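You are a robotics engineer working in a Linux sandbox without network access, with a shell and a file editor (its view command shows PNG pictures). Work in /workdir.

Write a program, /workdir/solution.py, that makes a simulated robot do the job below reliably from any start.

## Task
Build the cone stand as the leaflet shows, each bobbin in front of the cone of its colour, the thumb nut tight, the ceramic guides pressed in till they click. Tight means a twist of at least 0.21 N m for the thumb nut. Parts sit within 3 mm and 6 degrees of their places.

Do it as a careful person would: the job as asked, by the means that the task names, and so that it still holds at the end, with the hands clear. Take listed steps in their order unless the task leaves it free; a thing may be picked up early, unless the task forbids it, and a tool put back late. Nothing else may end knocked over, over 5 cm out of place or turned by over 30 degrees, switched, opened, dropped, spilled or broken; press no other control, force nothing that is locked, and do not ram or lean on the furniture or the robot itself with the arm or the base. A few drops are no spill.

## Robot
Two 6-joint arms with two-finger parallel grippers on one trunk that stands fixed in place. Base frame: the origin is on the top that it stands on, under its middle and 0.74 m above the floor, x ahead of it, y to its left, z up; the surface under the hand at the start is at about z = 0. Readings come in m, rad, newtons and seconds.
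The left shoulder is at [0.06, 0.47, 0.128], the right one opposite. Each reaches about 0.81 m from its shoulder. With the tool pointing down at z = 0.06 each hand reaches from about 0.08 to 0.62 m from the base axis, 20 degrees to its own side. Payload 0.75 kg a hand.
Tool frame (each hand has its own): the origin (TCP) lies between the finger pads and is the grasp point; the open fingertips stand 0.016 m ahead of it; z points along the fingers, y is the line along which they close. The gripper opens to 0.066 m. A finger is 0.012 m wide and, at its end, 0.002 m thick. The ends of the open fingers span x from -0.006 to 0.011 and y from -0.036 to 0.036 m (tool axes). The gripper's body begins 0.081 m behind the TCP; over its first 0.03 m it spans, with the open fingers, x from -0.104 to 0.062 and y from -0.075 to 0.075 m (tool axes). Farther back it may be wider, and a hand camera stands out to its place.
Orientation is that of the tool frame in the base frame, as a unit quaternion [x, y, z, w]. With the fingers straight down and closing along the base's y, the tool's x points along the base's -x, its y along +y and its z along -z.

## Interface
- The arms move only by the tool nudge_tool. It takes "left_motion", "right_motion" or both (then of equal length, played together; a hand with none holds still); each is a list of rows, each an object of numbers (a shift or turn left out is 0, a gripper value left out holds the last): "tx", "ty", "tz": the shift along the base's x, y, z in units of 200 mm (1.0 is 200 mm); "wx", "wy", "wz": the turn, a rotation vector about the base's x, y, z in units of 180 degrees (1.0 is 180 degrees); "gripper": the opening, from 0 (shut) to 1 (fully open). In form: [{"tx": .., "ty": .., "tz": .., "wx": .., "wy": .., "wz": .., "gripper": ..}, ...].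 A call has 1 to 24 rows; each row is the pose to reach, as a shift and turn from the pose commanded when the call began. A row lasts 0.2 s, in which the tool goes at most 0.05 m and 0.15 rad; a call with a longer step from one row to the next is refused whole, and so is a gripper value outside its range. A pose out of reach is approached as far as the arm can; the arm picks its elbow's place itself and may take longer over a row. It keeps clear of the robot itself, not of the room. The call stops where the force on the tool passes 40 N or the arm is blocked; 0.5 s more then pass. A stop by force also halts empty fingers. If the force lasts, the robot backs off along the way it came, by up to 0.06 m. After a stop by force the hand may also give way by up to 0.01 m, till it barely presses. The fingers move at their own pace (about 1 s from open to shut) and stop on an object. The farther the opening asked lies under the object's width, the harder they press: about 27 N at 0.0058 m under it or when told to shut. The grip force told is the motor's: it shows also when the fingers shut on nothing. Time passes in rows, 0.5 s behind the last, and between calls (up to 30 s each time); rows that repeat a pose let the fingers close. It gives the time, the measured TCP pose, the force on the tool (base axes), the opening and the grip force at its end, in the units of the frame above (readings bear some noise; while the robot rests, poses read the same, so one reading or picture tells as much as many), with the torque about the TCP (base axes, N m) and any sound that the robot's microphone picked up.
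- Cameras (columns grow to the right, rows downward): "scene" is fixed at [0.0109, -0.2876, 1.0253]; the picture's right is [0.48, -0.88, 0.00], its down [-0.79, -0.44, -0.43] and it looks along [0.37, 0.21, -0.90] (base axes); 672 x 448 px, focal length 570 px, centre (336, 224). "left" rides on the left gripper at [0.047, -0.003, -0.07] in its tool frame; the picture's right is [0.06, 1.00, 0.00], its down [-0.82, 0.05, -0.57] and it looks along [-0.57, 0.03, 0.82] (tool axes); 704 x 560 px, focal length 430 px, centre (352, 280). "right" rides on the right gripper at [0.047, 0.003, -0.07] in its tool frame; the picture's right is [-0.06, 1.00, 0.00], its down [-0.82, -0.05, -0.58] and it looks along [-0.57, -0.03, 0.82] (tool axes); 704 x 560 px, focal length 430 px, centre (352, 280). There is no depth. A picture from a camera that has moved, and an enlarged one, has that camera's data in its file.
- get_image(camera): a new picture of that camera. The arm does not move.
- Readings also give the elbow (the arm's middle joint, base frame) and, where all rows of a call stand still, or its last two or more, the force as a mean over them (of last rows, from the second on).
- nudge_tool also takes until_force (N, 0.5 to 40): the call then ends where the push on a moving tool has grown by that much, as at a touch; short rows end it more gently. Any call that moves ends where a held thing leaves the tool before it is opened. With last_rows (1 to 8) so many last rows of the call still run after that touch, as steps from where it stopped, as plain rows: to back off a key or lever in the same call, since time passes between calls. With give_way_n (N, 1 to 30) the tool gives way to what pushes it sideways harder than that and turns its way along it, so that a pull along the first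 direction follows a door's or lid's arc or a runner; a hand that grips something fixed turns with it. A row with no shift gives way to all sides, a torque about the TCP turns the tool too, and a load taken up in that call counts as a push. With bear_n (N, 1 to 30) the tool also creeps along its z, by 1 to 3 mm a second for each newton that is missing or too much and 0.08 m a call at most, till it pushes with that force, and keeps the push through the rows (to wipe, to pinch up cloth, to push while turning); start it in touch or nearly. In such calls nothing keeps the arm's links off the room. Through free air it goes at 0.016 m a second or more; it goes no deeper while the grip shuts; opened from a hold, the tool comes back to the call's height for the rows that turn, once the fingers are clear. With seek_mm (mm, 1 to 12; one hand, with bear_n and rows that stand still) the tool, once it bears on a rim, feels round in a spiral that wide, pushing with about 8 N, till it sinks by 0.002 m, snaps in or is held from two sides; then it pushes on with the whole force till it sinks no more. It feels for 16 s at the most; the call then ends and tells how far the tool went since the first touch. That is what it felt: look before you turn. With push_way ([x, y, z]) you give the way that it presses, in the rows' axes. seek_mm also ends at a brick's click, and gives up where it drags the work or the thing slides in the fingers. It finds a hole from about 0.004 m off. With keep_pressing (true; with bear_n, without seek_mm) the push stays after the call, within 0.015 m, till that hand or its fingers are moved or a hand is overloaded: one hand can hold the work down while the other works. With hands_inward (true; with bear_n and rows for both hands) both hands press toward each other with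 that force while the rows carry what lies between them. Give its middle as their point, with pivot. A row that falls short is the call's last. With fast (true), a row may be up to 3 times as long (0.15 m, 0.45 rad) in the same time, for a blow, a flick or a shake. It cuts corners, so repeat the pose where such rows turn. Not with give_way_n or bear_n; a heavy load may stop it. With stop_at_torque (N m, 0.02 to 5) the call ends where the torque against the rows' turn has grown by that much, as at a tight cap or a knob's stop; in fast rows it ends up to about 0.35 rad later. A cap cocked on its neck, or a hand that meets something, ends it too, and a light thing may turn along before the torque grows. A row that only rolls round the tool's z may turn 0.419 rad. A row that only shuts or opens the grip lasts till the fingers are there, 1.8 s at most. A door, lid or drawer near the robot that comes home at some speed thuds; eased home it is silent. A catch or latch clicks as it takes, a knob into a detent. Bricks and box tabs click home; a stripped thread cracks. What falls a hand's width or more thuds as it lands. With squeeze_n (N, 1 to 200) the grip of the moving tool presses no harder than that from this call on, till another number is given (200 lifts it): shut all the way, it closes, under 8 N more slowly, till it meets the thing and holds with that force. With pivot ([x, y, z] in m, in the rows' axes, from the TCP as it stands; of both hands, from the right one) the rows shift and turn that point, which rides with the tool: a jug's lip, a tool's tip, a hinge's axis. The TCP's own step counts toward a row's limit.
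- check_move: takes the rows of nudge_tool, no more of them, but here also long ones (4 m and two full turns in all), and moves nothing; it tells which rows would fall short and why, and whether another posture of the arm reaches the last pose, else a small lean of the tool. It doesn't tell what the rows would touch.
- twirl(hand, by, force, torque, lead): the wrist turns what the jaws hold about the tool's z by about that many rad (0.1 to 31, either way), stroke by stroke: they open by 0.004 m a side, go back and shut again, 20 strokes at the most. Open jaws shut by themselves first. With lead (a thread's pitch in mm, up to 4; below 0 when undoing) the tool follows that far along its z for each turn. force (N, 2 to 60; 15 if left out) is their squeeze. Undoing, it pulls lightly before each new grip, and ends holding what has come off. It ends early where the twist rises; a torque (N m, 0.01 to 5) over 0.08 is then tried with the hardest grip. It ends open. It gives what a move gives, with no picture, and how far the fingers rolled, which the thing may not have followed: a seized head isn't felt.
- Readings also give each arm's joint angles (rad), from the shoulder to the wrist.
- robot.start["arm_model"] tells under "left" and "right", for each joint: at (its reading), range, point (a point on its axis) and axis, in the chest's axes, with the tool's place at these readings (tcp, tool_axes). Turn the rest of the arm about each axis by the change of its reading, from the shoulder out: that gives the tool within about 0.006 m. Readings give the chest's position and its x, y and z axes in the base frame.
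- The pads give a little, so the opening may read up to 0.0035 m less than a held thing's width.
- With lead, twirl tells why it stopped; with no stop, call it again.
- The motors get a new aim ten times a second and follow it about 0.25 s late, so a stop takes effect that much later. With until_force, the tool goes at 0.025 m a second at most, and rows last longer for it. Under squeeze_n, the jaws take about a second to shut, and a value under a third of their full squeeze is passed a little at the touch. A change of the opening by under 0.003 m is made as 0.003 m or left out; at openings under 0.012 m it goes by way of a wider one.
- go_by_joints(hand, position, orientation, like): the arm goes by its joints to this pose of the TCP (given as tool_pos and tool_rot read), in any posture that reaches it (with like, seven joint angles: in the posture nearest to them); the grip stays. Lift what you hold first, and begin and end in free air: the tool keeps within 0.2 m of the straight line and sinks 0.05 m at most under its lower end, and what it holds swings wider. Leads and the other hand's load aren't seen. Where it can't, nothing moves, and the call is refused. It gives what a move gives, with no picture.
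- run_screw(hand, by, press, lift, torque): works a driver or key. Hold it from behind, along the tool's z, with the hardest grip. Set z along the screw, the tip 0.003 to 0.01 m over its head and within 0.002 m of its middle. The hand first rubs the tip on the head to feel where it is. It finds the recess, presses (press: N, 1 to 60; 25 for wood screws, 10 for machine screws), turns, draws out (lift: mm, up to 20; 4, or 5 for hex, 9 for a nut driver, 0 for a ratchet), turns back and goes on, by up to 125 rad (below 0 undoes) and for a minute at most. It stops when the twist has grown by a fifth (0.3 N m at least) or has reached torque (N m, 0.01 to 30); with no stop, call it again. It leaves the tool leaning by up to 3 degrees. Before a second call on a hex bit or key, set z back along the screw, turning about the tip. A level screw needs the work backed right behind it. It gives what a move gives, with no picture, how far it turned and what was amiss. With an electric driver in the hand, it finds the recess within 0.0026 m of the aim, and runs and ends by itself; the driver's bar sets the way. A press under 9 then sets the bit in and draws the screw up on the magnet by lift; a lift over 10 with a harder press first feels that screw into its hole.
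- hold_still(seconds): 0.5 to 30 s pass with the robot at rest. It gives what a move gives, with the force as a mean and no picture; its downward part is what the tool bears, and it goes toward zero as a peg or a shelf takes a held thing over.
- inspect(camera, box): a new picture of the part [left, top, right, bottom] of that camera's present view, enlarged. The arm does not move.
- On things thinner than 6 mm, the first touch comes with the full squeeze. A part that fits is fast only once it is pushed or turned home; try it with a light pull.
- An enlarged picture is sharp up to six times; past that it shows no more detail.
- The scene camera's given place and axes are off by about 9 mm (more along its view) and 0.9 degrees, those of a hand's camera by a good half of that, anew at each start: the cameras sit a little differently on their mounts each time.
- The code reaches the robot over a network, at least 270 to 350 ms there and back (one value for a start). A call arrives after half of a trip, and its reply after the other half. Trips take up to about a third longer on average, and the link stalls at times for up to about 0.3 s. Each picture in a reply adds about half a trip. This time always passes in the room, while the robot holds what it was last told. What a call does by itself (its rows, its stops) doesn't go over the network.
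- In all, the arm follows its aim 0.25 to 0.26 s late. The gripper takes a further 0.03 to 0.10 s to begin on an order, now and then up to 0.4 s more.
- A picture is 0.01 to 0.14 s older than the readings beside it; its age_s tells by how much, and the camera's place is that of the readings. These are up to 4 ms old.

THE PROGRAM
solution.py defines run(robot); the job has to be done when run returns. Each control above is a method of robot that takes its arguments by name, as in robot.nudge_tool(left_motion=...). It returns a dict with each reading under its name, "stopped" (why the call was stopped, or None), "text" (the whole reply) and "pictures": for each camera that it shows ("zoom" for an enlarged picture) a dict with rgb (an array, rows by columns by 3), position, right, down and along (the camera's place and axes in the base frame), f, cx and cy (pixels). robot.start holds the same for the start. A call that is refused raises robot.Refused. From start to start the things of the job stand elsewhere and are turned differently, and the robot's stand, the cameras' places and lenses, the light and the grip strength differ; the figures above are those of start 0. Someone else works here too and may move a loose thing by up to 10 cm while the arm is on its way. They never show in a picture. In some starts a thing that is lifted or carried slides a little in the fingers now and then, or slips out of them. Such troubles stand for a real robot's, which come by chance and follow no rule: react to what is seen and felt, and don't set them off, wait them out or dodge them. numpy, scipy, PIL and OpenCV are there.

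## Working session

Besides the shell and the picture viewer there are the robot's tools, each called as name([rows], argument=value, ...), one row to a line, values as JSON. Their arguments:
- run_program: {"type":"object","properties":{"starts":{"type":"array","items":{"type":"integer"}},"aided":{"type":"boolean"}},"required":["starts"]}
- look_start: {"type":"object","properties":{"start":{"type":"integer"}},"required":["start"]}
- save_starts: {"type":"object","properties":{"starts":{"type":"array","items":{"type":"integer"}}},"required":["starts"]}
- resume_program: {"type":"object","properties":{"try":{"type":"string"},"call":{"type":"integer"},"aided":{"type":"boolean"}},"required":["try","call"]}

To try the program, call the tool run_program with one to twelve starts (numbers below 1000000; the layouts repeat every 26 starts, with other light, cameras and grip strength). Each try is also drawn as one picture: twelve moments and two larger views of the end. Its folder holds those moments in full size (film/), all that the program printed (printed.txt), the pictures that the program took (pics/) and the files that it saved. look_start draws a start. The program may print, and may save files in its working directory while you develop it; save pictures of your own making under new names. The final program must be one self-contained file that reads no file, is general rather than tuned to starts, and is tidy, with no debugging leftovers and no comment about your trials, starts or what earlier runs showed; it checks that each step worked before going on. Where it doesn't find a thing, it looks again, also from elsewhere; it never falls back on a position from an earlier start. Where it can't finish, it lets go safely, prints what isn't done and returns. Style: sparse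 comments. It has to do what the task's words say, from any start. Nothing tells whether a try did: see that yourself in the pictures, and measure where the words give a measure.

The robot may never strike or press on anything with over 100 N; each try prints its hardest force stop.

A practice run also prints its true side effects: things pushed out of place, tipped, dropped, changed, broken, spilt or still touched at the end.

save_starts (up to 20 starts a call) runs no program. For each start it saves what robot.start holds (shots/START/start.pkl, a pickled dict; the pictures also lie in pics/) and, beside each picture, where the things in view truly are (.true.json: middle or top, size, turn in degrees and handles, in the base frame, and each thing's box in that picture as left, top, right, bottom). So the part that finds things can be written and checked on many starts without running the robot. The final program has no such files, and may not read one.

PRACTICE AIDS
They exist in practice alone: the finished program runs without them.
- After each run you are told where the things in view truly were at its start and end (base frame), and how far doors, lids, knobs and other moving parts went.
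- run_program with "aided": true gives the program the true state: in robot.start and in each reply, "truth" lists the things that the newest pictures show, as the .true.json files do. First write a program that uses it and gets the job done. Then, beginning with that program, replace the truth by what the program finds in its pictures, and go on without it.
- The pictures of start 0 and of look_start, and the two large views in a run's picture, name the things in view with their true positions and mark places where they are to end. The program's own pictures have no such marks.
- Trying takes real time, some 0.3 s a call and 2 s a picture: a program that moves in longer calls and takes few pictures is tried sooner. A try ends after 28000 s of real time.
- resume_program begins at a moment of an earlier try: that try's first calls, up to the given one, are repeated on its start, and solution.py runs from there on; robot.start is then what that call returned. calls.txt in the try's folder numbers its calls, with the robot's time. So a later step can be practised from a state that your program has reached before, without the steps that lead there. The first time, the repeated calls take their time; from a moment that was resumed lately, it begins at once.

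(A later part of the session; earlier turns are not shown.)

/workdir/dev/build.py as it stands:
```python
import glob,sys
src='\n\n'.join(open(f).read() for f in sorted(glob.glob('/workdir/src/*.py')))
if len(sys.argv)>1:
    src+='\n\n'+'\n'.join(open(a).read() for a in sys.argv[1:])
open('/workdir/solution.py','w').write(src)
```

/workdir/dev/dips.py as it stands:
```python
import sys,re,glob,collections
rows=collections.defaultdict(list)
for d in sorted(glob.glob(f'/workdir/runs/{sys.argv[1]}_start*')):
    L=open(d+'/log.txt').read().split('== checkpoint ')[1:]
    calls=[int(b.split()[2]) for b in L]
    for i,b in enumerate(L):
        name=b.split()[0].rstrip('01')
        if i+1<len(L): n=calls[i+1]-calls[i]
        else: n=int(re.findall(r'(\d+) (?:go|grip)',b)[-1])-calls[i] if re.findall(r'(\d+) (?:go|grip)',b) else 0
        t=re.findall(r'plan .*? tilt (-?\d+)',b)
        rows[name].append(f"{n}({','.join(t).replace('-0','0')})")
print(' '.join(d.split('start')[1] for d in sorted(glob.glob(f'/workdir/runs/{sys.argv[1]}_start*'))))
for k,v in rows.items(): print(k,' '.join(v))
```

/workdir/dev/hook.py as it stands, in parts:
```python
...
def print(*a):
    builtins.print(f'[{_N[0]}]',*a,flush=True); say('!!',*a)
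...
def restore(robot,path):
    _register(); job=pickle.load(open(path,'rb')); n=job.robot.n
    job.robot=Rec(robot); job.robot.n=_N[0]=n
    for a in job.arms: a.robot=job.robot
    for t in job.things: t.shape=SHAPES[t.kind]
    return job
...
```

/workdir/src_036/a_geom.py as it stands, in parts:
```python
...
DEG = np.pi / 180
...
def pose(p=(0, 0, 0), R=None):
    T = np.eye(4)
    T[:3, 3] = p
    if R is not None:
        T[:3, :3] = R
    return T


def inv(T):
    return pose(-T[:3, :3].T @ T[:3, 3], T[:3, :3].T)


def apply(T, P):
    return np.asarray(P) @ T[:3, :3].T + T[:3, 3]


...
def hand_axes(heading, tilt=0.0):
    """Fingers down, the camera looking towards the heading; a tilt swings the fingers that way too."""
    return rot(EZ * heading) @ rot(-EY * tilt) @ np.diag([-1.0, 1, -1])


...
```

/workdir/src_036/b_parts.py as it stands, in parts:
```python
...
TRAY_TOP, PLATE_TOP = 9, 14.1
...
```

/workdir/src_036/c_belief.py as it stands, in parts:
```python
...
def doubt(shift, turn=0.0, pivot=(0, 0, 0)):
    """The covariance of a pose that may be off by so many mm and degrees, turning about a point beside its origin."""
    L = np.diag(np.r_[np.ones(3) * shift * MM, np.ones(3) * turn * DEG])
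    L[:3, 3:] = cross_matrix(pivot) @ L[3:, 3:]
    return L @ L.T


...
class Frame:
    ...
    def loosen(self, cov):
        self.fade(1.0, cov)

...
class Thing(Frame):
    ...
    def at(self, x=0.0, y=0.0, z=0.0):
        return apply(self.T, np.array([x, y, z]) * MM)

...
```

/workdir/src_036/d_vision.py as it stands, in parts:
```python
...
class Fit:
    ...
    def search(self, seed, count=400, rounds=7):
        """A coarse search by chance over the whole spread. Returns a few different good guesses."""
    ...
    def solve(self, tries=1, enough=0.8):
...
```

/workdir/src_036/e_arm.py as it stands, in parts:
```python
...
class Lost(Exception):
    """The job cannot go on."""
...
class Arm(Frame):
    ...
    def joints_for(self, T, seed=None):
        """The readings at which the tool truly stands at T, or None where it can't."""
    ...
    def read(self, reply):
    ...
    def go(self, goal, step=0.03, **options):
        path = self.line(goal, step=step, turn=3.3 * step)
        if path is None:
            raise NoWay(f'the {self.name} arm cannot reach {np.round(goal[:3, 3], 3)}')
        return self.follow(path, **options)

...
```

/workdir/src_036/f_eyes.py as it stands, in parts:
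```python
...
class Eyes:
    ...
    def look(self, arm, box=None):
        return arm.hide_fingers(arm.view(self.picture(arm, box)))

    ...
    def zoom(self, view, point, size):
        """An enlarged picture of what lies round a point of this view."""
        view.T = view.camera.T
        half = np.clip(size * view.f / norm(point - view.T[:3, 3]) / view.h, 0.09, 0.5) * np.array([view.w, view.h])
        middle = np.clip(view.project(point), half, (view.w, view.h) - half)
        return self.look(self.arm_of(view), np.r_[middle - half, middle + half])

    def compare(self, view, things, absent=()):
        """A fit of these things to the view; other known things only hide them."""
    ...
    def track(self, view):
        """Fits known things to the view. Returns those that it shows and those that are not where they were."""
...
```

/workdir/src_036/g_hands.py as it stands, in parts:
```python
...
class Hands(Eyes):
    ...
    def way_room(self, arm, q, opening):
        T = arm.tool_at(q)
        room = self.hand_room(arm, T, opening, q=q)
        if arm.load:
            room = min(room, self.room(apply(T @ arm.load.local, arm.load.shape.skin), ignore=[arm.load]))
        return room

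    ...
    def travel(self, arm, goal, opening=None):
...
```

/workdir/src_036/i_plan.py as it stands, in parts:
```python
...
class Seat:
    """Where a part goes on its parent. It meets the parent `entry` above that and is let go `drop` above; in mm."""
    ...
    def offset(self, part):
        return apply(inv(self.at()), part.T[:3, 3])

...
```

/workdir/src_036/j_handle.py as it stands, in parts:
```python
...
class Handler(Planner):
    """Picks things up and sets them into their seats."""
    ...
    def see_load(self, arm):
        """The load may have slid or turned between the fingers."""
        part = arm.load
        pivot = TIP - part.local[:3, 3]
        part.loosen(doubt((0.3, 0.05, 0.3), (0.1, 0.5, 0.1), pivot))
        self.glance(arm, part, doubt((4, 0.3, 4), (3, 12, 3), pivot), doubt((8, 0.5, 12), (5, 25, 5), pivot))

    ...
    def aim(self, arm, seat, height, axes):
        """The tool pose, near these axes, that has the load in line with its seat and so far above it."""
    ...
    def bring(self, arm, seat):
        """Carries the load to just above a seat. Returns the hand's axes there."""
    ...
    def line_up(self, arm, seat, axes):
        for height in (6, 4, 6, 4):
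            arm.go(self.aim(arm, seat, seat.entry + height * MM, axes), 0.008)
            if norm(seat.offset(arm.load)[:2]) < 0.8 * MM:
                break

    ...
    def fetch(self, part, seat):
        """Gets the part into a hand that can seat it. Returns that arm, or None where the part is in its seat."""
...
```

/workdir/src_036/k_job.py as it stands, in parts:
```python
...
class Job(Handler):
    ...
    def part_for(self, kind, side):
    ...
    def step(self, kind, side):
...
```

```bash
cd /workdir && python3 dev/dips.py 036; awk '/checkpoint spindle0/,/checkpoint dish0/' runs/036_start250/log.txt | cut -c1-100 | grep -v "go miss" | uniq | head -150
```

```text
235 236 239 240 241 246 249 250 251 252 255 256
base 22() 22() 18() 19() 22() 20() 23() 21() 16() 17() 21() 20()
bobbin 30(8) 27(0) 31(8) 23(0) 24(0) 25(0) 35(8) 21(0) 23(8) 32(0) 27(15) 27(0) 33(15) 28(0) 45(0) 26(0) 25(8) 22(8) 22(0) 22(0) 24(0) 30(0) 22(15) 22(0)
spindle 25(23) 28(15) 80(15,23) 29(15) 34(15,15) 71(23) 74(15) 26(15) 83(23,23) 24(15) 32(23,23) 28(23) 34(15) 80(15,23) 186(15) 67(15) 25(0) 26(30) 24(15) 23(15) 38(30) 23(0) 26(15) 27(15)
dish 25(30) 34(15) 22(30) 29(23) 25(23) 26(30) 28(23) 22(23) 21(30) 24(8) 27(30) 24(15) 376(45,113,-105,113,135,-113,113,-113,53,53) 22(30) 30(23) 24(8) 24(30) 21(23) 22(23) 23(30) 21(0) 23(23) 26(23)
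felt 23(23) 23(15) 23(23) 22(23) 28(15) 24(30) 22(23) 21(23) 22(30) 22(0) 23(30) 23(15) 23(23) 27(23) 26(0) 62(30,15) 26(23) 21(15) 24(30) 21(0) 21(23) 41(23)
holder 23(30) 24(15) 26(30) 26(60) 21(23) 74(-120,-120,90,60) 25(23) 26(60) 28(30) 22(0) 25(30) 21(15) 22(23) 32(30) 27(0) 33(45) 21(23) 24(23) 22(30) 23(0) 25(23) 43(105,60)
cone 29(30) 32(23) 30(30) 32(23) 23(23) 22(30) 29(30) 25(23) 30(38) 34(0) 33(30) 26(23) 25(30) 35(30) 26(8) 29(53) 26(30) 29(23) 22(38) 27(8) 28(23) 29(30)
mast 39(0) 32(0) 65(0) 28(0) 33(0) 25(0) 30(0) 24(0) 23(0) 53(0) 29(0)
guidearm 28(8) 23(0) 24(0) 31(8) 24(8) 41(0) 30(8) 24(8) 25(8) 26(8) 25(8)
washer 22(8) 24(0) 25(0) 23(8) 21(8) 21(0) 22(8) 25(8) 22(8) 27(8) 23(8)
nut 98(0) 97(0) 102(0) 96(0) 96(0) 148(0) 133(0) 119(0) 108(0) 112(0) 96(0)
guide 29(8) 36(0) 53(0) 30(15) 30(0) 34(8) 35(53) 32(8) 44(90,60) 35(8) 34(0) 29(0) 55(-45,8) 35(0) 40(15) 29(30) 31(15) 33(0) 28(0) 39(15) 34(8) 47(90,60)
square 39() 17() 8() 6() 9() 13() 4() 16() 4() 9() 16()
end 0() 0() 0() 0() 0() 0() 0() 0() 0() 0() 0()
== checkpoint spindle0 call 122 cpu 67 00:43:53
  [125] wide try [('base', 0.11), ('left tray', 0.09)]
  [125] track 0.87 z5.9 2.6s left94 spin83 spin79 dish88 dish91 cone89 cone89 MISS base 0.17 MISS bo
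  [128] wide try [('base', 0.8), ('left tray', 0.11)]
  [128] track 0.81 z5.1 3.7s base80 left89 righ80 bobb79 bobb77 guid77 nut73 guid80 spin72 spin68 di
  [131] wide try [('base', 0.19), ('left tray', 0.09)]
  [131] track 0.88 z4.3 2.8s left95 spin87 spin80 dish90 dish91 cone87 cone91 MISS base 0.20 MISS bo
    off [ -80.8 -140.7   -5.1] tilt 0.2
plan spindle left Seat tilt 15 take -49 at [309. 114.  60.] 0.1s
  [133] track 0.83 z4.4 0.4s base71 left93 bobb73 spin83 spin46 cone93
  [135] track 0.81 z1.1 0.3s base71 left90 bobb71 spin84 spin50 cone92
  141 grip 8.6
  [144] track 0.77 z4.4 1.3s base80 spin80 MISS right tray 0.14 MISS mast 0.02 MISS washer -0.05
  [146] track 0.77 z1.1 1.3s base78 spin81 MISS right tray 0.06 MISS mast 0.03 MISS washer -0.04 MIS
    off [-0.1  1.  23. ] tilt 0.2
    off [ 0.6  0.5 23.2] tilt 0.2
    off [ 0.   0.6 16.9] tilt 0.2
  [151] track 0.79 z0.9 1.0s base80 spin83 MISS right tray 0.15 MISS mast 0.02 MISS washer 0.03 MISS
    off [ 0.3 -0.1 24. ] tilt 0.1
    off [-1.5  1.4 17.6] tilt 0.6
  [155] track 0.80 z0.9 1.0s base82 spin82 MISS right tray -0.08 MISS mast 0.05 MISS nut 0.09
    off [-0.9 -1.5 21.4] tilt 0.3
    off [-0.6 -0.1 21.7] tilt 0.0
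    off [-0.5  2.6 17.3] tilt 0.8
  [160] wide try [('base', 0.83), ('right tray', 0.15)]
  [160] track 0.79 z2.2 1.3s base83 spin78 MISS right tray 0.07 MISS mast 0.02
    off [ 0.3  2.2 28.3] tilt 0.5
    off [-0.7 -0.5 22. ] tilt 0.1
    off [-0.3 -1.  23.6] tilt 0.2
    off [ 0.6 -0.5 20.2] tilt 0.1
    off [ 0.6 -1.4 17.7] tilt 0.7
  [167] wide try [('base', 0.81), ('right tray', 0.16)]
  [167] track 0.76 z1.3 1.8s base81 spin78 MISS right tray 0.09 MISS mast 0.02
    off [-0.  -1.  22.2] tilt 0.4
    off [-0.4 -0.3 22.2] tilt 0.1
    off [-0.   1.6 17.7] tilt 1.1
  [172] recheck moved spindle [ 2.76  0.05 -0.71] [-0.06  2.94 -0.07] score 0.82
  [172] wide try [('base', 0.83), ('right tray', 0.09)]
  [172] track 0.79 z0.3 1.2s base82 spin82 MISS right tray 0.13 MISS mast 0.02
    off [-0.4  2.1 27.3] tilt 0.5
    off [ 1.6  0.1 24.4] tilt 0.0
    off [ 1.   0.2 24.7] tilt 0.1
    off [-1.5  0.4 20.7] tilt 0.1
    off [-0.3 -1.8 17.6] tilt 0.5
  [179] track 0.73 z1.6 0.9s base77 spin69 MISS right tray 0.09 MISS mast 0.03
    off [-0.3  0.4 23. ] tilt 0.1
    off [ 0.9  0.4 18.2] tilt 0.8
!! the spindle does not go in; trying again
  183 grip 8.6
  [187] wide try [('base', 0.17), ('left tray', 0.16)]
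  [187] track 0.81 z5.3 2.8s base81 left85 righ75 bobb78 bobb80 guid80 nut77 guid79 spin74 dish73 di
  [189] track 0.80 z2.2 0.4s righ90 mast84 guid73 wash72 nut79 guid55 guid68
  [191] recheck moved spindle [ 5.7  -0.1  -1.29] [0.1  5.28 0.  ] score 0.81
  [191] wide try [('base', 0.13)]
  [191] track 0.79 z3.7 2.0s base83 bobb53 bobb62 spin83 MISS right tray 0.40 MISS guide arm 0.07
  [193] track 0.76 z1.5 0.5s base80 bobb42 guid45 spin83 MISS right tray -0.01
    off [-0.4  0.  23. ] tilt 0.2
    off [-0.   2.6 17.8] tilt 0.9
  [197] track 0.78 z1.7 0.3s base82 spin76 MISS right tray 0.03 MISS bobbin 0.26 MISS guide arm 0.18
    off [ 0.  -0.  24.5] tilt 0.2
    off [-0.3  0.8 18.1] tilt 1.0
  [201] recheck moved spindle [ 4.1  -0.26 -2.14] [0.35 3.69 0.24] score 0.79
  [201] track 0.80 z0.5 0.3s base81 spin81 MISS right tray 0.05 MISS bobbin 0.32 MISS guide arm -0.0
    off [-2.  -0.8 21.6] tilt 0.3
    off [-0.1  1.3 22.6] tilt 0.4
    off [-0.4  0.4 26.8] tilt 0.3
    off [ 1.7  2.2 18.4] tilt 1.3
  [207] wide try [('base', 0.82), ('right tray', 0.13)]
  [207] track 0.78 z1.5 0.7s base82 guid64 spin73 MISS right tray 0.30 MISS nut 0.33
    off [-0.1 -0.9 23.2] tilt 0.3
    off [ 0.8 -0.3 22.9] tilt 0.1
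    off [ 0.  -1.3 23.7] tilt 0.3
    off [ 1.  -0.9 21.1] tilt 0.1
    off [ 1.4 -0.5 18.5] tilt 0.6
  [214] recheck moved spindle [ 3.63 -0.3  -2.13] [ 0.24  4.15 -0.16] score 0.82
  [214] wide try [('base', 0.82), ('right tray', 0.12)]
  [214] track 0.80 z0.5 1.0s base82 spin84 MISS right tray 0.31 MISS nut 0.17
    off [-0.1  2.3 25.1] tilt 0.5
    off [-0.1  0.1 23.5] tilt 0.1
    off [ 0.   2.1 18.5] tilt 1.0
  [219] recheck moved spindle [ 2.29  0.33 -2.03] [-0.21  1.95  0.28] score 0.85
  [219] wide try [('base', 0.82), ('right tray', 0.12)]
  [219] track 0.82 z0.8 1.2s base82 spin88 MISS right tray 0.37 MISS nut -0.00
    off [-1.3  1.3 26.1] tilt 0.3
    off [ 0.6 -1.7 21.4] tilt 0.3
    off [-0.7  0.7 25.2] tilt 0.1
    off [ 0.1 -1.3 20.5] tilt 0.1
    off [-1.5  0.2 18.4] tilt 0.9
  [226] recheck moved spindle [ 2.18  0.27 -0.25] [-0.24  1.63  0.11] score 0.84
  [226] wide try [('base', 0.81), ('right tray', 0.21)]
  [226] track 0.80 z0.4 2.2s base81 spin85 MISS right tray 0.37 MISS nut 0.40 MISS guide 0.20
    off [-0.   2.2 24.6] tilt 0.2
    off [ 0.4 -0.3 21.4] tilt 0.1
    off [-0.6  0.4 17.3] tilt 0.8
!! the spindle does not go in; trying again
  231 grip 8.6
  [235] track 0.79 z1.3 0.3s base43 righ91 mast83 guid73 wash76 nut80 guid56 guid71
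  [237] recheck moved spindle [ 0.62 -0.37  1.26] [ 0.27 -0.18 -0.17] score 0.78
  [237] track 0.66 z1.7 0.8s base59 bobb63 bobb74 guid44 spin80 MISS right tray 0.08
  [239] track 0.67 z1.1 2.1s base55 bobb70 bobb75 spin86 MISS left tray 0.31 MISS guide arm 0.38 MIS
    off [-1.3  1.1 27.1] tilt 0.3
    off [-0.3  0.8 25. ] tilt 0.4
    off [ 0.1 -1.2 27.2] tilt 0.2
    off [-2.6  0.4 23.9] tilt 0.4
    off [-0.2 -3.6 22.5] tilt 0.9
  [246] recheck moved spindle [ 0.81 -0.42 -0.91] [ 0.43  1.09 -0.06] score 0.80
  [246] track 0.65 z0.7 0.6s base61 bobb64 bobb70 spin85
    off [-0.   0.4 29.3] tilt 0.1
    off [ 2.2 -2.8 22.6] tilt 1.2
  [250] recheck moved spindle [ 1.6   0.47 -1.31] [-0.47  2.23  0.11] score 0.82
  [250] track 0.65 z0.7 0.7s base60 bobb60 bobb68 spin85 MISS right tray 0.12 MISS guide arm 0.10
    off [ 1.1 -0.6 30.1] tilt 0.3
    off [ 0.4  0.2 23.8] tilt 0.4
    off [ 1.3 -1.6 22.3] tilt 1.0
  [255] track 0.68 z0.9 0.3s base70 bobb63 bobb71 spin80 MISS right tray 0.06
    off [-0.1  0.7 25.9] tilt 0.3
    off [ 1.2 -2.5 21.9] tilt 1.2
  [259] recheck moved spindle [ 1.41  0.01 -1.7 ] [-0.04  1.8  -0.03] score 0.77
  [259] track 0.69 z0.5 0.4s base71 bobb64 bobb70 spin80 MISS right tray -0.07
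    off [-0.8 -0.2 28.4] tilt 0.1
    off [ 0.4 -0.6 25.6] tilt 0.2
    off [ 2.  -2.4 22.2] tilt 1.2
  [264] recheck moved spindle [ 1.8   0.38 -1.93] [-0.35  2.37  0.14] score 0.71
  [264] wide try [('base', 0.71), ('right tray', -0.02)]
  [264] track 0.68 z0.6 2.1s base71 bobb63 bobb69 spin74 MISS right tray 0.10 MISS nut 0.33
    off [ 0.4 -0.1 29.5] tilt 0.1
    off [ 0.8 -1.1 22.1] tilt 0.9
  [268] recheck moved spindle [ 2.26 -1.02 -2.22] [ 0.66  1.89 -0.64] score 0.72
  [268] wide try [('base', 0.7), ('right tray', 0.06)]
  [268] track 0.68 z0.7 2.8s base70 bobb67 bobb73 spin75 MISS right tray 0.17 MISS nut 0.24
    off [-0.1 -0.4 27.5] tilt 0.0
    off [ 1.5 -1.  21.9] tilt 1.1
!! the spindle does not go in; trying again
  272 grip 8.6
  [276] track 0.79 z1.0 0.4s base45 righ91 mast83 guid74 wash74 nut78 guid56 guid68
  [278] recheck moved spindle [ 0.57  0.58 -1.36] [-0.35  2.53  0.37] score 0.89
  [278] wide try [('base', 0.85), ('right tray', 0.25)]
  [278] track 0.77 z3.9 1.7s base83 righ86 bobb48 mast50 guid72 wash62 nut72 spin92 MISS guide 0.15 
  [280] track 0.77 z2.1 0.5s base81 righ85 bobb56 mast51 guid82 wash62 nut71 spin92 MISS guide 0.21 
    off [-0.5  1.5 25.6] tilt 0.2
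    off [ 0.8 -1.1 22.2] tilt 0.3
    off [ 0.8 -0.2 23.5] tilt 0.2
    off [-0.3 -0.5 21.9] tilt 0.2
    off [ 1.3  2.7 18.5] tilt 0.8
  [287] track 0.73 z1.7 0.5s base78 righ83 bobb59 mast44 guid66 wash53 nut72 spin90 MISS guide 0.32 
    off [ 0.9  0.4 19.2] tilt 0.4
    off [ 0.3  0.1 18.6] tilt 0.4
    off [ 0.6  1.3 17.7] tilt 0.5
  [292] recheck moved spindle [ 0.56 -0.45 -1.02] [ 0.19  1.26 -0.41] score 0.89
  [292] track 0.77 z1.2 0.5s base81 righ84 bobb62 mast59 guid78 wash58 nut72 spin92 MISS guide 0.33 
```

```bash
cd /workdir && cat > dev/wide.py <<'EOF'
import sys,re,glob
for run in sys.argv[1:]:
  for d in sorted(glob.glob(f'/workdir/runs/{run}_start*')):
    L=open(d+'/log.txt').read().split('\n'); phase='survey'; out=[]
    for i,l in enumerate(L):
        if l.startswith('== checkpoint'): phase=l.split()[2]
        if 'wide try' in l:
            a=re.findall(r"\('([a-z ]+)', (?:np.float64\()?(-?[\d.]+)",l); t=L[i+1]
            if 'track' not in t: continue
            got=[]
            for k,s in a:
                m=re.search(r' '+k[:4]+r'(\d+)',t.split('MISS')[0]); n=int(m.group(1)) if m else 0
                got.append((k[0],round(float(s)*100),n))
            acc=any(n>s+12 and n>60 for _,s,n in got)
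            out.append((phase,l.split()[0],acc,got,t.split()[3]))
    print(d.split('/')[-1],len(out),'tries; accepted:',*[f"{p}{c}{z}"+''.join(f' {k}{s}>{n}' for k,s,n in g)+';' for p,c,acc,g,z in out if acc][:6])
EOF
python3 dev/wide.py 032 035 036; sed -n '/def solve/,/^class \|^def /p' src/d_vision.py
```

```text
032_start157 3 tries; accepted: guide1[748]z1.1 b46>69 l25>0;
032_start158 0 tries; accepted:
032_start162 2 tries; accepted:
032_start163 18 tries; accepted:
032_start165 2 tries; accepted: survey[24]z1.6 b40>80 l89>90;
032_start168 4 tries; accepted: holder0[298]z1.0 b82>72 r52>76; cone1[364]z0.6 l51>67; guide1[627]z1.8 b41>62 l39>90;
032_start172 1 tries; accepted:
032_start173 2 tries; accepted:
032_start177 3 tries; accepted: survey[30]z1.7 b49>82 l89>91;
032_start178 0 tries; accepted:
032_start179 5 tries; accepted: survey[14]z1.5 b53>80 r91>91; holder0[286]z2.8 b85>78 r50>74;
032_start181 3 tries; accepted:
035_start208 2 tries; accepted:
035_start211 0 tries; accepted:
035_start212 3 tries; accepted: survey[13]z1.2 b51>69 r89>89;
035_start213 0 tries; accepted:
035_start216 1 tries; accepted:
035_start218 1 tries; accepted:
035_start219 2 tries; accepted: nut0[471]z1.6 b44>79 l88>96;
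035_start221 2 tries; accepted: survey[25]z1.5 b54>84 l94>95; holder0[264]z2.1 b79>67 r48>87;
035_start222 4 tries; accepted: dish1[200]z1.0 b58>0 r54>89;
035_start227 3 tries; accepted:
035_start228 3 tries; accepted: felt0[239]z2.6 b59>0 r33>81;
035_start232 4 tries; accepted:
036_start235 3 tries; accepted:
036_start236 3 tries; accepted: dish1[260]z1.2 b56>60 r52>81;
036_start239 15 tries; accepted: felt0[337]z2.6 b66>64 r41>82;
036_start240 2 tries; accepted:
036_start241 3 tries; accepted: survey[25]z2.3 b20>79 l89>89;
036_start246 3 tries; accepted: nut0[466]z2.3 b32>71 l92>82;
036_start249 20 tries; accepted: dish0[467]z1.5 l21>83 r92>93;
036_start250 20 tries; accepted: base[51]z6.9 b81>0 l5>84; spindle0[125]z5.9 b11>0 l9>94; spindle0[128]z5.1 b80>80 l11>89; spindle0[131]z4.3 b19>0 l9>95; spindle0[187]z5.3 b17>81 l16>85; spindle0[191]z3.7 b13>83;
036_start251 4 tries; accepted: survey[11]z1.5 b38>65 r88>88; dish1[182]z1.3 b28>0 r63>87;
036_start252 1 tries; accepted:
036_start255 2 tries; accepted: holder0[271]z1.8 b89>71 r50>83;
036_start256 2 tries; accepted:
    def solve(self, tries=1, enough=0.8):
        results = []
        for seed in range(tries):
            if seed % 2:
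                self.put(np.random.default_rng(seed).normal(size=len(self.z)))
            for z in self.search(seed):
                self.put(z)
                self.refine((3, 2, 1.2))
                results.append((self.score - 0.002 * self.z @ self.z, self.z))
            self.put(max(results, key=lambda r: r[0])[1])
            if self.refine((1.5, 1, 0.7)).score > enough:
                break
        return self


def tone(rgb):
```

```bash
cd /workdir && diff runs/032_start157/solution.py runs/035_start208/solution.py | grep -v "^---" | cut -c1-170 | sed -n 1,200p | grep -n -A40 "def dip" | head -80; diff runs/032_start157/solution.py runs/035_start208/solution.py | grep "^[0-9]" | tr '\n' ' '; awk '/checkpoint spindle0/,/checkpoint spindle1/' runs/036_start240/log.txt | cut -c1-100 | grep -v track| uniq | sed -n 8,90p
```

```text
69:<     def dip(self, arm, seat, axes, swirl):
70:>     def dip(self, arm, seat, axes, swirl, lead):
71-1979c2000
72-<             path += arm.line(goal, path[-1], 0.004) or []
73->             path += arm.line(pose(lead) @ goal, path[-1], 0.004) or []
74-1983,1984c2004,2005
75-<         """Feels the load into its seat: line up, dip in, and where it lands on a rim, look again."""
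76-<         part, axes = arm.load, self.bring(arm, seat)
77->         """Feels the load into its seat: line up, dip in, and where it lands on a rim, look again and allow for the drift."""
78->         part, axes, lead = arm.load, self.bring(arm, seat), np.zeros(3)
79-1989c2010
80-<             self.dip(arm, seat, axes, swirl * MM)
81->             self.dip(arm, seat, axes, swirl * MM, lead)
82-1993a2015,2016
83->             if not swirl:
84->                 lead = np.clip(lead - 0.7 * seat.at()[:3, :2] @ seat.offset(part)[:2], -2 * MM, 2 * MM)
85-2055,2056c2078,2080
86-<         for _ in range(5):
87-<             if norm(seat.offset(part)[:2]) < 0.8 * MM:
88->         for near in spaced(0.8, 1.5, 0.1) * MM:
89->             offset = seat.offset(part)
90->             if norm(offset[:2]) < near:
91-2058c2082
92-<             arm.go(self.aim(arm, seat, seat.drop, arm.tool[:3, :3]), 0.004, learn=False)
93->             arm.go(self.aim(arm, seat, np.clip(offset[2] + MM / 2, seat.drop, 0.006), arm.tool[:3, :3]), 0.004, learn=False)
94-2079a2104,2107
95->     def clicked(self, part):
96->         """A guide that has clicked home is fast, and must not be pulled at."""
97->         return part.kind == 'guide' and any(arm.clicked for arm in self.arms)
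98-> 
99-2081a2110,2111
100->         if arm.load and self.clicked(part):
101->             self.let_go(arm, seat.at(), doubt(0.5, 1), seat.parent)
102-2095,2096c2125,2127
103-<             self.locate(part)
104-<             if seat.has(part):
105->             if not self.clicked(part):
106->                 self.locate(part)
107->             if self.clicked(part) or seat.has(part):
108-2111,2112c2142
109-<                 if self.base.sought:
110-<                     self.locate(self.base)
905c905 1008c1008 1225c1225,1235 1548c1558 1579c1589,1590 1603c1614 1606,1607d1616 1609c1618,1620 1612,1615c1623,1635 1642a1663,1664 1698,1699c1720,1721 1885,1886c1907 1973c1994 1979c2000 1983,1984c2004,2005 1989c2010 1993a2015,2016 2055,2056c2078,2080 2058c2082 2079a2104,2107 2081a2110,2111 2095,2096c2125,2127 2111,2112c2142 2142a2173,2174 2231a2264 2342c2375,2376 2344c2378 2346,2347c2380,2381 2361c2395 2364c2398 2371,2375c2405,2406 2379c2410 2381,2383d2411 2387,2389c2415,2420 2433c2464       112 go miss [-0.1  0.3 -0.9] [0.2 0.1 0.2] F [ 1. -1. -2.] 23.5
  113 grip 8.7
      117 go miss [ 0.5  0.5 -6.3] [0.6 0.2 0.1] F [  1. -10.   1.] 8.7
      119 go miss [-0.6 -0.3 -1.9] [ 0.1 -0.  -0.1] F [ 1. -3. -5.] 8.7
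    off [-0.6  0.  22. ] tilt 0.1
    off [-0.4 -3.  17.7] tilt 0.8
      121 go miss [ 0.4 -0.1 -1.2] [ 0.  -0.1  0.1] F [  2. -11.   1.] 8.7
  [122] recheck moved spindle [ 3.11 -0.41 -1.03] [ 0.37  3.05 -0.11] score 0.83
      123 go miss [-0.2  0.7  0.3] [0.  0.1 0. ] F [  1. -10.   0.] 8.7
    off [-0.1  0.7 24.2] tilt 0.1
    off [-0.4  0.4 17.5] tilt 0.7
      125 go miss [-0.5  0.2  2.1] [-0.3  0.   0. ] F [-1.  8. -2.] 8.7
  [126] recheck moved spindle [ 2.37 -0.18 -1.  ] [ 0.16  2.28 -0.04] score 0.85
      127 go miss [ 0.3 -0.5  1.9] [-0.2 -0.   0.1] F [ 2. -8.  0.] 8.7
    off [ 0.  -0.8 25.8] tilt 0.2
      128 go miss [-0.4  0.8  0.6] [ 0.   0.1 -0.2] F [-0. -2.  1.] 8.7
    off [-0.3  0.9 22.5] tilt 0.1
      129 go miss [-0.3  0.9 -0.2] [ 0.2  0.1 -0.1] F [-1.  8. -3.] 8.7
    off [-0.   1.3 23.7] tilt 0.2
      130 go miss [0.4 0.6 0.8] [ 0.  -0.1 -0.2] F [ 1. -3.  1.] 8.7
    off [ 0.7  0.5 22.7] tilt 0.1
    off [-0.4 -2.2 17.6] tilt 1.3
      132 go miss [0.3 0.2 1.9] [-0.2  0.   0.3] F [-1.  7. -2.] 8.7
  [133] recheck moved spindle [ 2.23  0.02 -1.03] [-0.04  2.36 -0.06] score 0.89
      134 go miss [-0.3  0.2 -2.3] [ 0.2 -0.1 -0.3] F [ 1. -5. -2.] 8.7
    off [-0.1  0.4 21.6] tilt 0.2
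    off [ 0.   1.  17.7] tilt 0.8
      136 go miss [-0.   0.9  2.8] [-0.2  0.   0. ] F [-0.  6. -2.] 8.7
      138 go miss [-0.8  1.1 -1.6] [0.2 0.2 0. ] F [-0. -0. -0.] 8.7
    off [-0.5  1.6 22.3] tilt 0.3
      139 go miss [-0.2 -0.   0.8] [-0.1  0.2  0.1] F [-1.  6. -2.] 8.7
    off [-0.5 -0.  22.7] tilt 0.2
    off [-0.6 -0.4 18.2] tilt 1.0
      141 go miss [-0.5  0.3  2.8] [-0.2  0.1  0.1] F [-1.  3. -1.] 8.7
      143 go miss [-0.1  0.1  1.7] [-0.3  0.   0. ] F [ 1. -6.  0.] 8.7
    off [-0.2 -0.2 25.6] tilt 0.3
    off [ 1.2 -0.3 18.3] tilt 0.9
      145 go miss [-0.3  1.2  0.9] [ 0.1 -0.   0.1] F [-1.  6. -1.] 8.7
      147 go miss [-0.1  0.2 -0.9] [ 0.3 -0.   0.1] F [ 0. -2. -0.] 8.7
    off [ 0.2  0.6 23. ] tilt 0.3
    off [ 0.8 -0.4 18.5] tilt 0.9
      149 go miss [-0.1 -0.4  2.6] [-0.2  0.1  0.1] F [-0.  2. -1.] 8.7
!! the spindle does not go in; trying again
  150 grip 8.7
      154 go miss [ 1. -1.  1.] [-0.1 -0.   0. ] F [-0.  4. -2.] 8.7
      156 go miss [-0.3 -0.7 -2. ] [ 0.3  0.1 -0. ] F [-0. -1.  0.] 8.7
    off [-0.5 -0.2 21.9] tilt 0.3
    off [-2. -3. 18.] tilt 0.9
      158 go miss [-0.1  0.1 -0.3] [0.1 0.1 0. ] F [ 1. -6. -2.] 8.7
  [159] recheck moved spindle [ 4.28 -0.7  -2.3 ] [0.85 4.68 0.39] score 0.79
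      160 go miss [ 0.5  0.1 -1.9] [ 0.3 -0.1  0. ] F [ 4. -9. -0.] 8.7
    off [ 0.7  0.3 21.9] tilt 0.3
    off [ 0.4 -1.1 17.9] tilt 0.8
      162 go miss [ 0.1  0.  -0.8] [ 0.1 -0.  -0.1] F [ 0. -1. -3.] 8.7
  [163] recheck moved spindle [ 2.21  0.24 -1.68] [-0.43  3.67 -0.37] score 0.84
      164 go miss [-0.4 -0.7  0.8] [ 0.  -0.2 -0.2] F [ 2. -7. -1.] 8.7
    off [-0.4 -0.5 24.7] tilt 0.2
    off [ 0.6  0.3 13.3] tilt 0.4
  [166] recheck moved spindle [-2.62  0.62  1.63] [-0.04 -4.81  0.9 ] score 0.85
    off [-1.4 -1.7 13.7] tilt 5.6
      167 go miss [ 0.2 -0.3  3.4] [-0.4 -0.1 -0.3] F [-1.  4. -2.] 8.7
    off [-0.4 -0.3  3.3] tilt 0.7
      169 go miss [ 0.6 -0.9  4.6] [-0.5 -0.1  0.1] F [ 0. -2.  1.] 8.7
    off [-0.4 -0.9  2.1] tilt 1.0
      171 go miss [ 0.  -0.7  5.2] [-0.7 -0.   0.1] F [-1.  6. -2.] 8.7
    off [-0.8 -0.8  0.4] tilt 1.1
  173 grip 15.7
    off [-0.  -0.  -0.4] tilt 0.3
== checkpoint spindle1 call 175 cpu 51 00:44:36
```

```bash
cd /workdir && export OMP_NUM_THREADS=1 && ls runs/036_start240/ck | head -12 && grep "^base" runs/036_start240/log.txt && cat > dev/x5.py <<'EOF'
def side_cam(job,A,target,headings,dist=.2):
    for heading in headings:
      for tilt in (45,35,25):
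        R=hand_axes(heading*DEG,tilt*DEG); eye=target-R@np.array([-np.sin(22*DEG),0,np.cos(22*DEG)])*dist
        T=pose(eye-R@A.camera.local[:3,3],R)
        if A.joints_for(T) is not None and job.way_room(A,A.joints_for(T),A.FULL)>.01: print('side',heading,tilt,T[:3,3]); job.travel(A,T,A.FULL); return
    raise Exception('no view')
def run(robot):
    job=restore(robot,'/workdir/runs/036_start240/ck/0102_spindle0.pkl')
    R=job.right; n=[0]
    target=job.base.at(-68,10,36)
    side_cam(job,R,target,(165,155,145,135,125),.22); v=job.look(R); job.track(v); R.parked=True
    def snap(tag,seat,part):
        z=job.zoom(v,target,.016); n[0]+=1
        im=np.ascontiguousarray(z.rgb[::-1,::-1,::-1]); cv2.putText(im,f'{tag} {np.round(seat.offset(part)*1e3,1)}',(5,30),0,1,(0,255,255),2)
        cv2.imwrite(f'side{n[0]:02d}.png',im)
    dip=Handler.dip
    def spy(self,arm,seat,*a):
        snap('before',seat,arm.load); dip(self,arm,seat,*a); snap('after',seat,arm.load)
        if n[0]>=12: raise Lost('enough')
    Handler.dip=spy
    try: job.step('spindle',0)
    except Lost: pass
EOF
python3 dev/build.py dev/hook.py dev/x5.py
```

```text
0011_hunt3.pk
0012_hunt9.pk
0022_hunt17.pk
0023_hunt18.pk
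0026_base.pkl
0045_bobbin0.pkl
0080_bobbin1.pkl
0101_spindle0.pkl
0175_spindle1.pkl
0201_dish0.pkl
0229_dish1.pkl
0251_felt0.pkl
base [227.57 -79.54  -0.73] 18.46 0.57
```

```bash
cd /workdir && sed -i 's/0102_spindle0/0101_spindle0/' dev/x5.py && python3 dev/build.py dev/hook.py dev/x5.py
```

```text
(no output)
```

resume_program(try="036_start240", call=101)

```text
start 240: the program ran to its end; ended at 244 s after 33 calls; force stops 0; side effects: none; picture: runs/038_start240/film.png
truly, at the start (base frame, m): cone stand base middle [0.337, -0.045, 0.021], turned 20.0 degrees; square mast middle [0.449, -0.396, 0.121], turned -90.0 degrees; spindle middle [0.333, 0.124, 0.062], turned 83.0 degrees; cone dish middle [0.353, 0.298, 0.015], turned 83.0 degrees; felt pad middle [0.26, 0.205, 0.02], turned 83.0 degrees; cone holder middle [0.293, 0.371, 0.011], turned -5.0 degrees; brown thread cone middle [0.427, 0.199, 0.05], turned 83.0 degrees; large brown bobbin middle [0.374, -0.411, 0.015], turned 90.0 degrees; spindle middle [0.412, 0.115, 0.062], turned 83.0 degrees; cone dish middle [0.343, 0.209, 0.015], turned 83.0 degrees; felt pad middle [0.251, 0.128, 0.02], turned 83.0 degrees; cone holder middle [0.282, 0.302, 0.027], turned -102.0 degrees; blue thread cone middle [0.438, 0.288, 0.05], turned 83.0 degrees; large blue bobbin middle [0.363, -0.339, 0.015], turned 136.0 degrees; guide arm middle [0.298, -0.326, 0.022], turned -90.0 degrees; thick washer middle [0.443, -0.321, 0.019], turned 90.0 degrees
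truly, at the end (base frame, m): cone stand base middle [0.227, -0.08, 0.021], turned 18.0 degrees; square mast middle [0.448, -0.396, 0.121], turned -90.0 degrees; spindle middle [0.16, -0.092, 0.067], turned 56.0 degrees; cone dish middle [0.353, 0.298, 0.015], turned 83.0 degrees; brown thread cone middle [0.427, 0.199, 0.05], turned 83.0 degrees; large brown bobbin middle [0.217, -0.13, 0.02], turned -176.0 degrees; spindle middle [0.412, 0.115, 0.062], turned 83.0 degrees; cone dish middle [0.343, 0.209, 0.015], turned 83.0 degrees; blue thread cone middle [0.437, 0.288, 0.05], turned 83.0 degrees; large blue bobbin middle [0.266, -0.115, 0.02], turned -171.0 degrees; guide arm middle [0.298, -0.326, 0.022], turned -90.0 degrees; thick washer middle [0.443, -0.321, 0.019], turned 90.0 degrees; thumb nut middle [0.443, -0.251, 0.018], turned 90.0 degrees; ceramic thread guide middle [0.373, -0.246, 0.019], turned 90.0 degrees; mast parts board middle [0.368, -0.326, 0.02], turned -90.0 degrees; cone stand leaflet middle [0.61, -0.018, 0.133], turned -92.0 degrees
[101] side 165 45 [ 0.28660146 -0.12260813  0.10900994]
```

```bash
cd /workdir && cat runs/038_start240/log.txt | cut -c1-110 | tail -32; python3 -c "
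import cv2,numpy as np,glob
F=sorted(glob.glob('runs/038_start240/side*.png')); I=[cv2.resize(cv2.imread(f),None,fx=.7,fy=.7) for f in F]
cv2.imwrite('v/a.png',np.hstack(I))"
```

```text
  [110] track 0.80 z1.1 0.2s base71 left92 bobb64 bobb61 spin81 spin75 cone83
      111 go miss [ 0.1 -0.2  1.1] [-0.4 -0.1 -0.1] F [ 0. -1.  2.] 23.5
  112 grip 8.7
  [115] track 0.80 z3.8 0.3s base80 righ84 bobb67 bobb78 spin84
      116 go miss [ 0.3  1.  -2.1] [ 0.4  0.1 -0.2] F [-1.  9. -3.] 8.7
  [117] track 0.79 z1.2 0.3s base80 righ84 bobb69 bobb74 spin83
      118 go miss [ 0.6  1.3 -2.4] [ 0.4  0.1 -0.1] F [-1.  6. -2.] 8.7
    off [ 1.1  1.6 21.5] tilt 0.4
      119 go miss [ 0.8 -1.2 -0.1] [-0.4 -0.1 -0.1] F [ 2. -8.  2.] 8.7
    off [ 0.4 -1.9 21.9] tilt 0.4
      120 go miss [-0.7 -1.  -0.5] [-0.2 -0.1  0.1] F [ 0. -2. -3.] 8.7
    off [-0.9 -1.1 23.4] tilt 0.2
      121 go miss [-0.7  0.4  0.9] [0.1 0.1 0.2] F [ 0. -1. -1.] 8.7
    off [-0.7  0.8 22.8] tilt 0.2
    off [-0.7  0.8 22.8] tilt 0.2
    off [ 0.4 -0.8 13.9] tilt 0.4
    off [ 0.4 -0.8 13.9] tilt 0.4
  [125] track 0.77 z2.0 0.2s base80 righ83 bobb67 bobb70 spin76
    off [-0.3 -0.1 13.7] tilt 0.4
    off [-0.3 -0.1 13.7] tilt 0.4
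      126 go miss [ 0.4 -0.2  2.4] [-0.5 -0.2 -0. ] F [ 1. -4.  1.] 8.7
  [127] track 0.76 z1.3 0.2s base80 righ84 bobb65 bobb70 spin72
    off [ 0.  -0.4  2.2] tilt 0.5
      128 go miss [ 0.1 -0.4  3.8] [-0.4 -0.1 -0.1] F [-0.  5. -1.] 8.7
  [129] track 0.76 z0.8 0.2s base80 righ79 bobb67 bobb68 spin77
    off [-0.2 -0.2  1.6] tilt 0.4
      130 go miss [ 0.4 -1.7  4.6] [-1.  -0.1  0.3] F [1. 1. 3.] 8.7
  [131] track 0.76 z2.1 0.2s base79 righ79 bobb66 bobb70 spin74
    off [-0.4 -2.  -0. ] tilt 0.4
  132 grip 15.7
  [134] track 0.81 z1.6 0.2s base78 righ84 bobb71 bobb81 nut75 guid62 spin87
    off [-0.2  0.  -0.3] tilt 0.3
```

View /workdir/v/a.png

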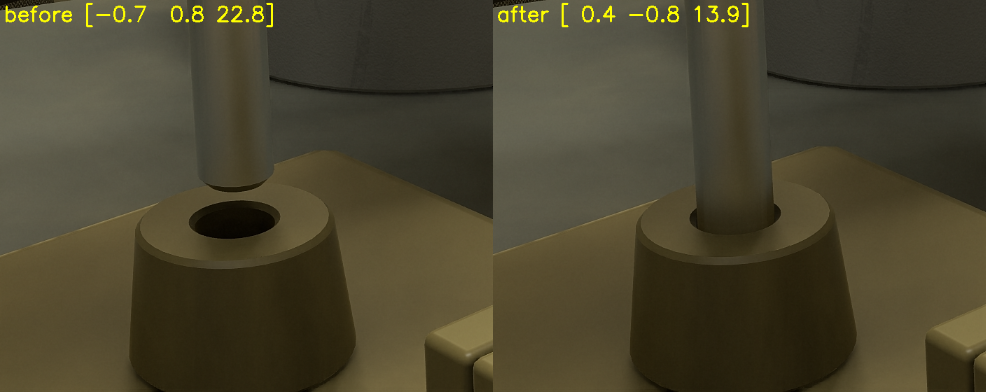

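```bash
cd /workdir && export OMP_NUM_THREADS=1 && cat > dev/x6.py <<'EOF'
exec(open('/workdir/dev/x5.py').read().split('def run')[0])
def run(robot):
    job=restore(robot,'/workdir/runs/036_start240/ck/0101_spindle0.pkl')
    R=job.right; L=job.left
    target=job.base.at(-68,10,36)
    side_cam(job,R,target,(165,155,145,135,125),.22); v=job.look(R); job.track(v); R.parked=True
    seat=Seat(job.base,-68,10,PLATE_TOP,17.9); part=job.part_for('spindle',0)
    job.fetch(part,seat)
    def snap(tag):
        z=job.zoom(v,target,.016)
        P=job.belief.P.copy(); part.loosen(doubt(3,1)); R.camera.loosen(doubt(1,.1))
        fit=job.compare(z,[part,job.base]).solve(3,.8); job.belief.P=P
        o=apply(inv(fit.bodies[1].T@seat.local),fit.bodies[0].T[:3,3])
        h=job.base.T[:3,:3].T@z.T[:3,0]; b=apply(inv(seat.at()),part.T[:3,3])
        im=np.ascontiguousarray(z.rgb[::-1,::-1,::-1]); cv2.putText(im,f'{tag} {np.round(b*1e3,1)}',(5,30),0,1,(0,255,255),2)
        cv2.imwrite(f'side{job.robot.n:04d}.png',im)
        return f'{tag} bel {np.round(b*1e3,1)} side across {o@h*1e3:.1f} (bel {b@h*1e3:.1f}) z {o[2]*1e3:.1f} s{fit.score:.2f}'
    rng=np.random.default_rng(0)
    for k in range(10):
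        axes=job.bring(L,seat); L.go(job.aim(L,seat,seat.entry+.01,axes),.008); job.see_load(L)
        job.line_up(L,seat,axes); a=snap('pre'); job.dip(L,seat,axes,0,np.zeros(3)); print(a,'|',snap('post'))
        L.go(job.aim(L,seat,seat.entry+.02,axes),.008,learn=False)
        L.go(pose((rng.uniform(0,.05),rng.uniform(0.02,.1),.03))@L.tool)
    print('h',job.base.T[:3,:3].T@v.T[:3,0])
EOF
python3 dev/build.py dev/hook.py dev/x6.py
```

```text
(no output)
```

resume_program(try="036_start240", call=101)

```text
start 240: the program ran to its end; ended at 381 s after 118 calls; force stops 0; side effects: cs spindle0 is still touched; picture: runs/039_start240/film.png
truly, at the start (base frame, m): cone stand base middle [0.337, -0.045, 0.021], turned 20.0 degrees; square mast middle [0.449, -0.396, 0.121], turned -90.0 degrees; spindle middle [0.333, 0.124, 0.062], turned 83.0 degrees; cone dish middle [0.353, 0.298, 0.015], turned 83.0 degrees; felt pad middle [0.26, 0.205, 0.02], turned 83.0 degrees; cone holder middle [0.293, 0.371, 0.011], turned -5.0 degrees; brown thread cone middle [0.427, 0.199, 0.05], turned 83.0 degrees; large brown bobbin middle [0.374, -0.411, 0.015], turned 90.0 degrees; spindle middle [0.412, 0.115, 0.062], turned 83.0 degrees; cone dish middle [0.343, 0.209, 0.015], turned 83.0 degrees; felt pad middle [0.251, 0.128, 0.02], turned 83.0 degrees; cone holder middle [0.282, 0.302, 0.027], turned -102.0 degrees; blue thread cone middle [0.438, 0.288, 0.05], turned 83.0 degrees; large blue bobbin middle [0.363, -0.339, 0.015], turned 136.0 degrees; guide arm middle [0.298, -0.326, 0.022], turned -90.0 degrees; thick washer middle [0.443, -0.321, 0.019], turned 90.0 degrees
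truly, at the end (base frame, m): cone stand base middle [0.227, -0.08, 0.021], turned 18.0 degrees; square mast middle [0.448, -0.396, 0.121], turned -90.0 degrees; spindle middle [0.174, -0.034, 0.133], turned 48.0 degrees; cone dish middle [0.353, 0.298, 0.015], turned 83.0 degrees; brown thread cone middle [0.427, 0.199, 0.05], turned 83.0 degrees; large brown bobbin middle [0.217, -0.13, 0.02], turned -176.0 degrees; spindle middle [0.412, 0.115, 0.062], turned 83.0 degrees; cone dish middle [0.343, 0.209, 0.015], turned 83.0 degrees; felt pad middle [0.251, 0.128, 0.02], turned 83.0 degrees; blue thread cone middle [0.438, 0.288, 0.05], turned 83.0 degrees; large blue bobbin middle [0.266, -0.115, 0.02], turned -171.0 degrees; guide arm middle [0.298, -0.326, 0.022], turned -90.0 degrees; thick washer middle [0.443, -0.321, 0.019], turned 90.0 degrees; thumb nut middle [0.443, -0.251, 0.018], turned 90.0 degrees; mast parts board middle [0.368, -0.326, 0.02], turned -90.0 degrees; cone stand leaflet middle [0.61, -0.018, 0.133], turned -92.0 degrees
[101] side 165 45 [ 0.28660146 -0.12260813  0.10900994]
[122] pre bel [ 0.3  0.5 18.3] side across 0.1 (bel 0.4) z 18.8 s0.75 | post bel [ 0.7 -0.2 11.9] side across 0.5 (bel 0.4) z 12.0 s0.75
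[133] pre bel [ 0.6  0.1 22.2] side across 0.6 (bel 0.8) z 22.4 s0.77 | post bel [ 0.6 -0.8 12.1] side across 1.0 (bel 1.0) z 12.1 s0.76
[143] pre bel [ 0.  -0.5 24.9] side across 1.6 (bel 1.7) z 25.0 s0.77 | post bel [ 0.6 -0.5 10.7] side across 0.6 (bel 0.6) z 10.7 s0.74
[153] pre bel [-0.1  0.1 21.6] side across 0.3 (bel 1.1) z 21.5 s0.79 | post bel [ 0.8 -0.1 12.1] side across 0.5 (bel 0.3) z 12.2 s0.75
[164] pre bel [-0.   0.7 18.6] side across 0.1 (bel 0.5) z 18.8 s0.78 | post bel [ 0.4 -0.6 11.6] side across 0.5 (bel 0.8) z 11.6 s0.73
[174] pre bel [ 0.1 -0.1 23. ] side across 1.2 (bel 1.3) z 23.7 s0.77 | post bel [ 0.6 -0.4 12. ] side across 0.5 (bel 0.7) z 12.0 s0.73
[184] pre bel [ 0.4 -0.4 23.8] side across 0.9 (bel 1.4) z 23.9 s0.76 | post bel [ 0.3  0.5 11.1] side across 0.7 (bel 0.0) z 11.2 s0.72
[194] pre bel [ 0.1 -0.1 25.6] side across 1.2 (bel 1.4) z 26.3 s0.77 | post bel [ 0.5 -0.  13.3] side across 0.6 (bel 0.5) z 13.3 s0.75
[206] pre bel [ 0.5  0.4 23. ] side across 0.0 (bel 0.7) z 23.7 s0.79 | post bel [ 0.4 -0.5 13.3] side across 0.8 (bel 1.0) z 13.4 s0.74
[217] pre bel [-0.2  0.1 21.1] side across 0.5 (bel 1.2) z 21.5 s0.76 | post bel [ 0.4  0.1 12.5] side across 0.7 (bel 0.4) z 12.5 s0.72
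[219] h [-0.58319092 -0.81056037  0.0536678 ]
```

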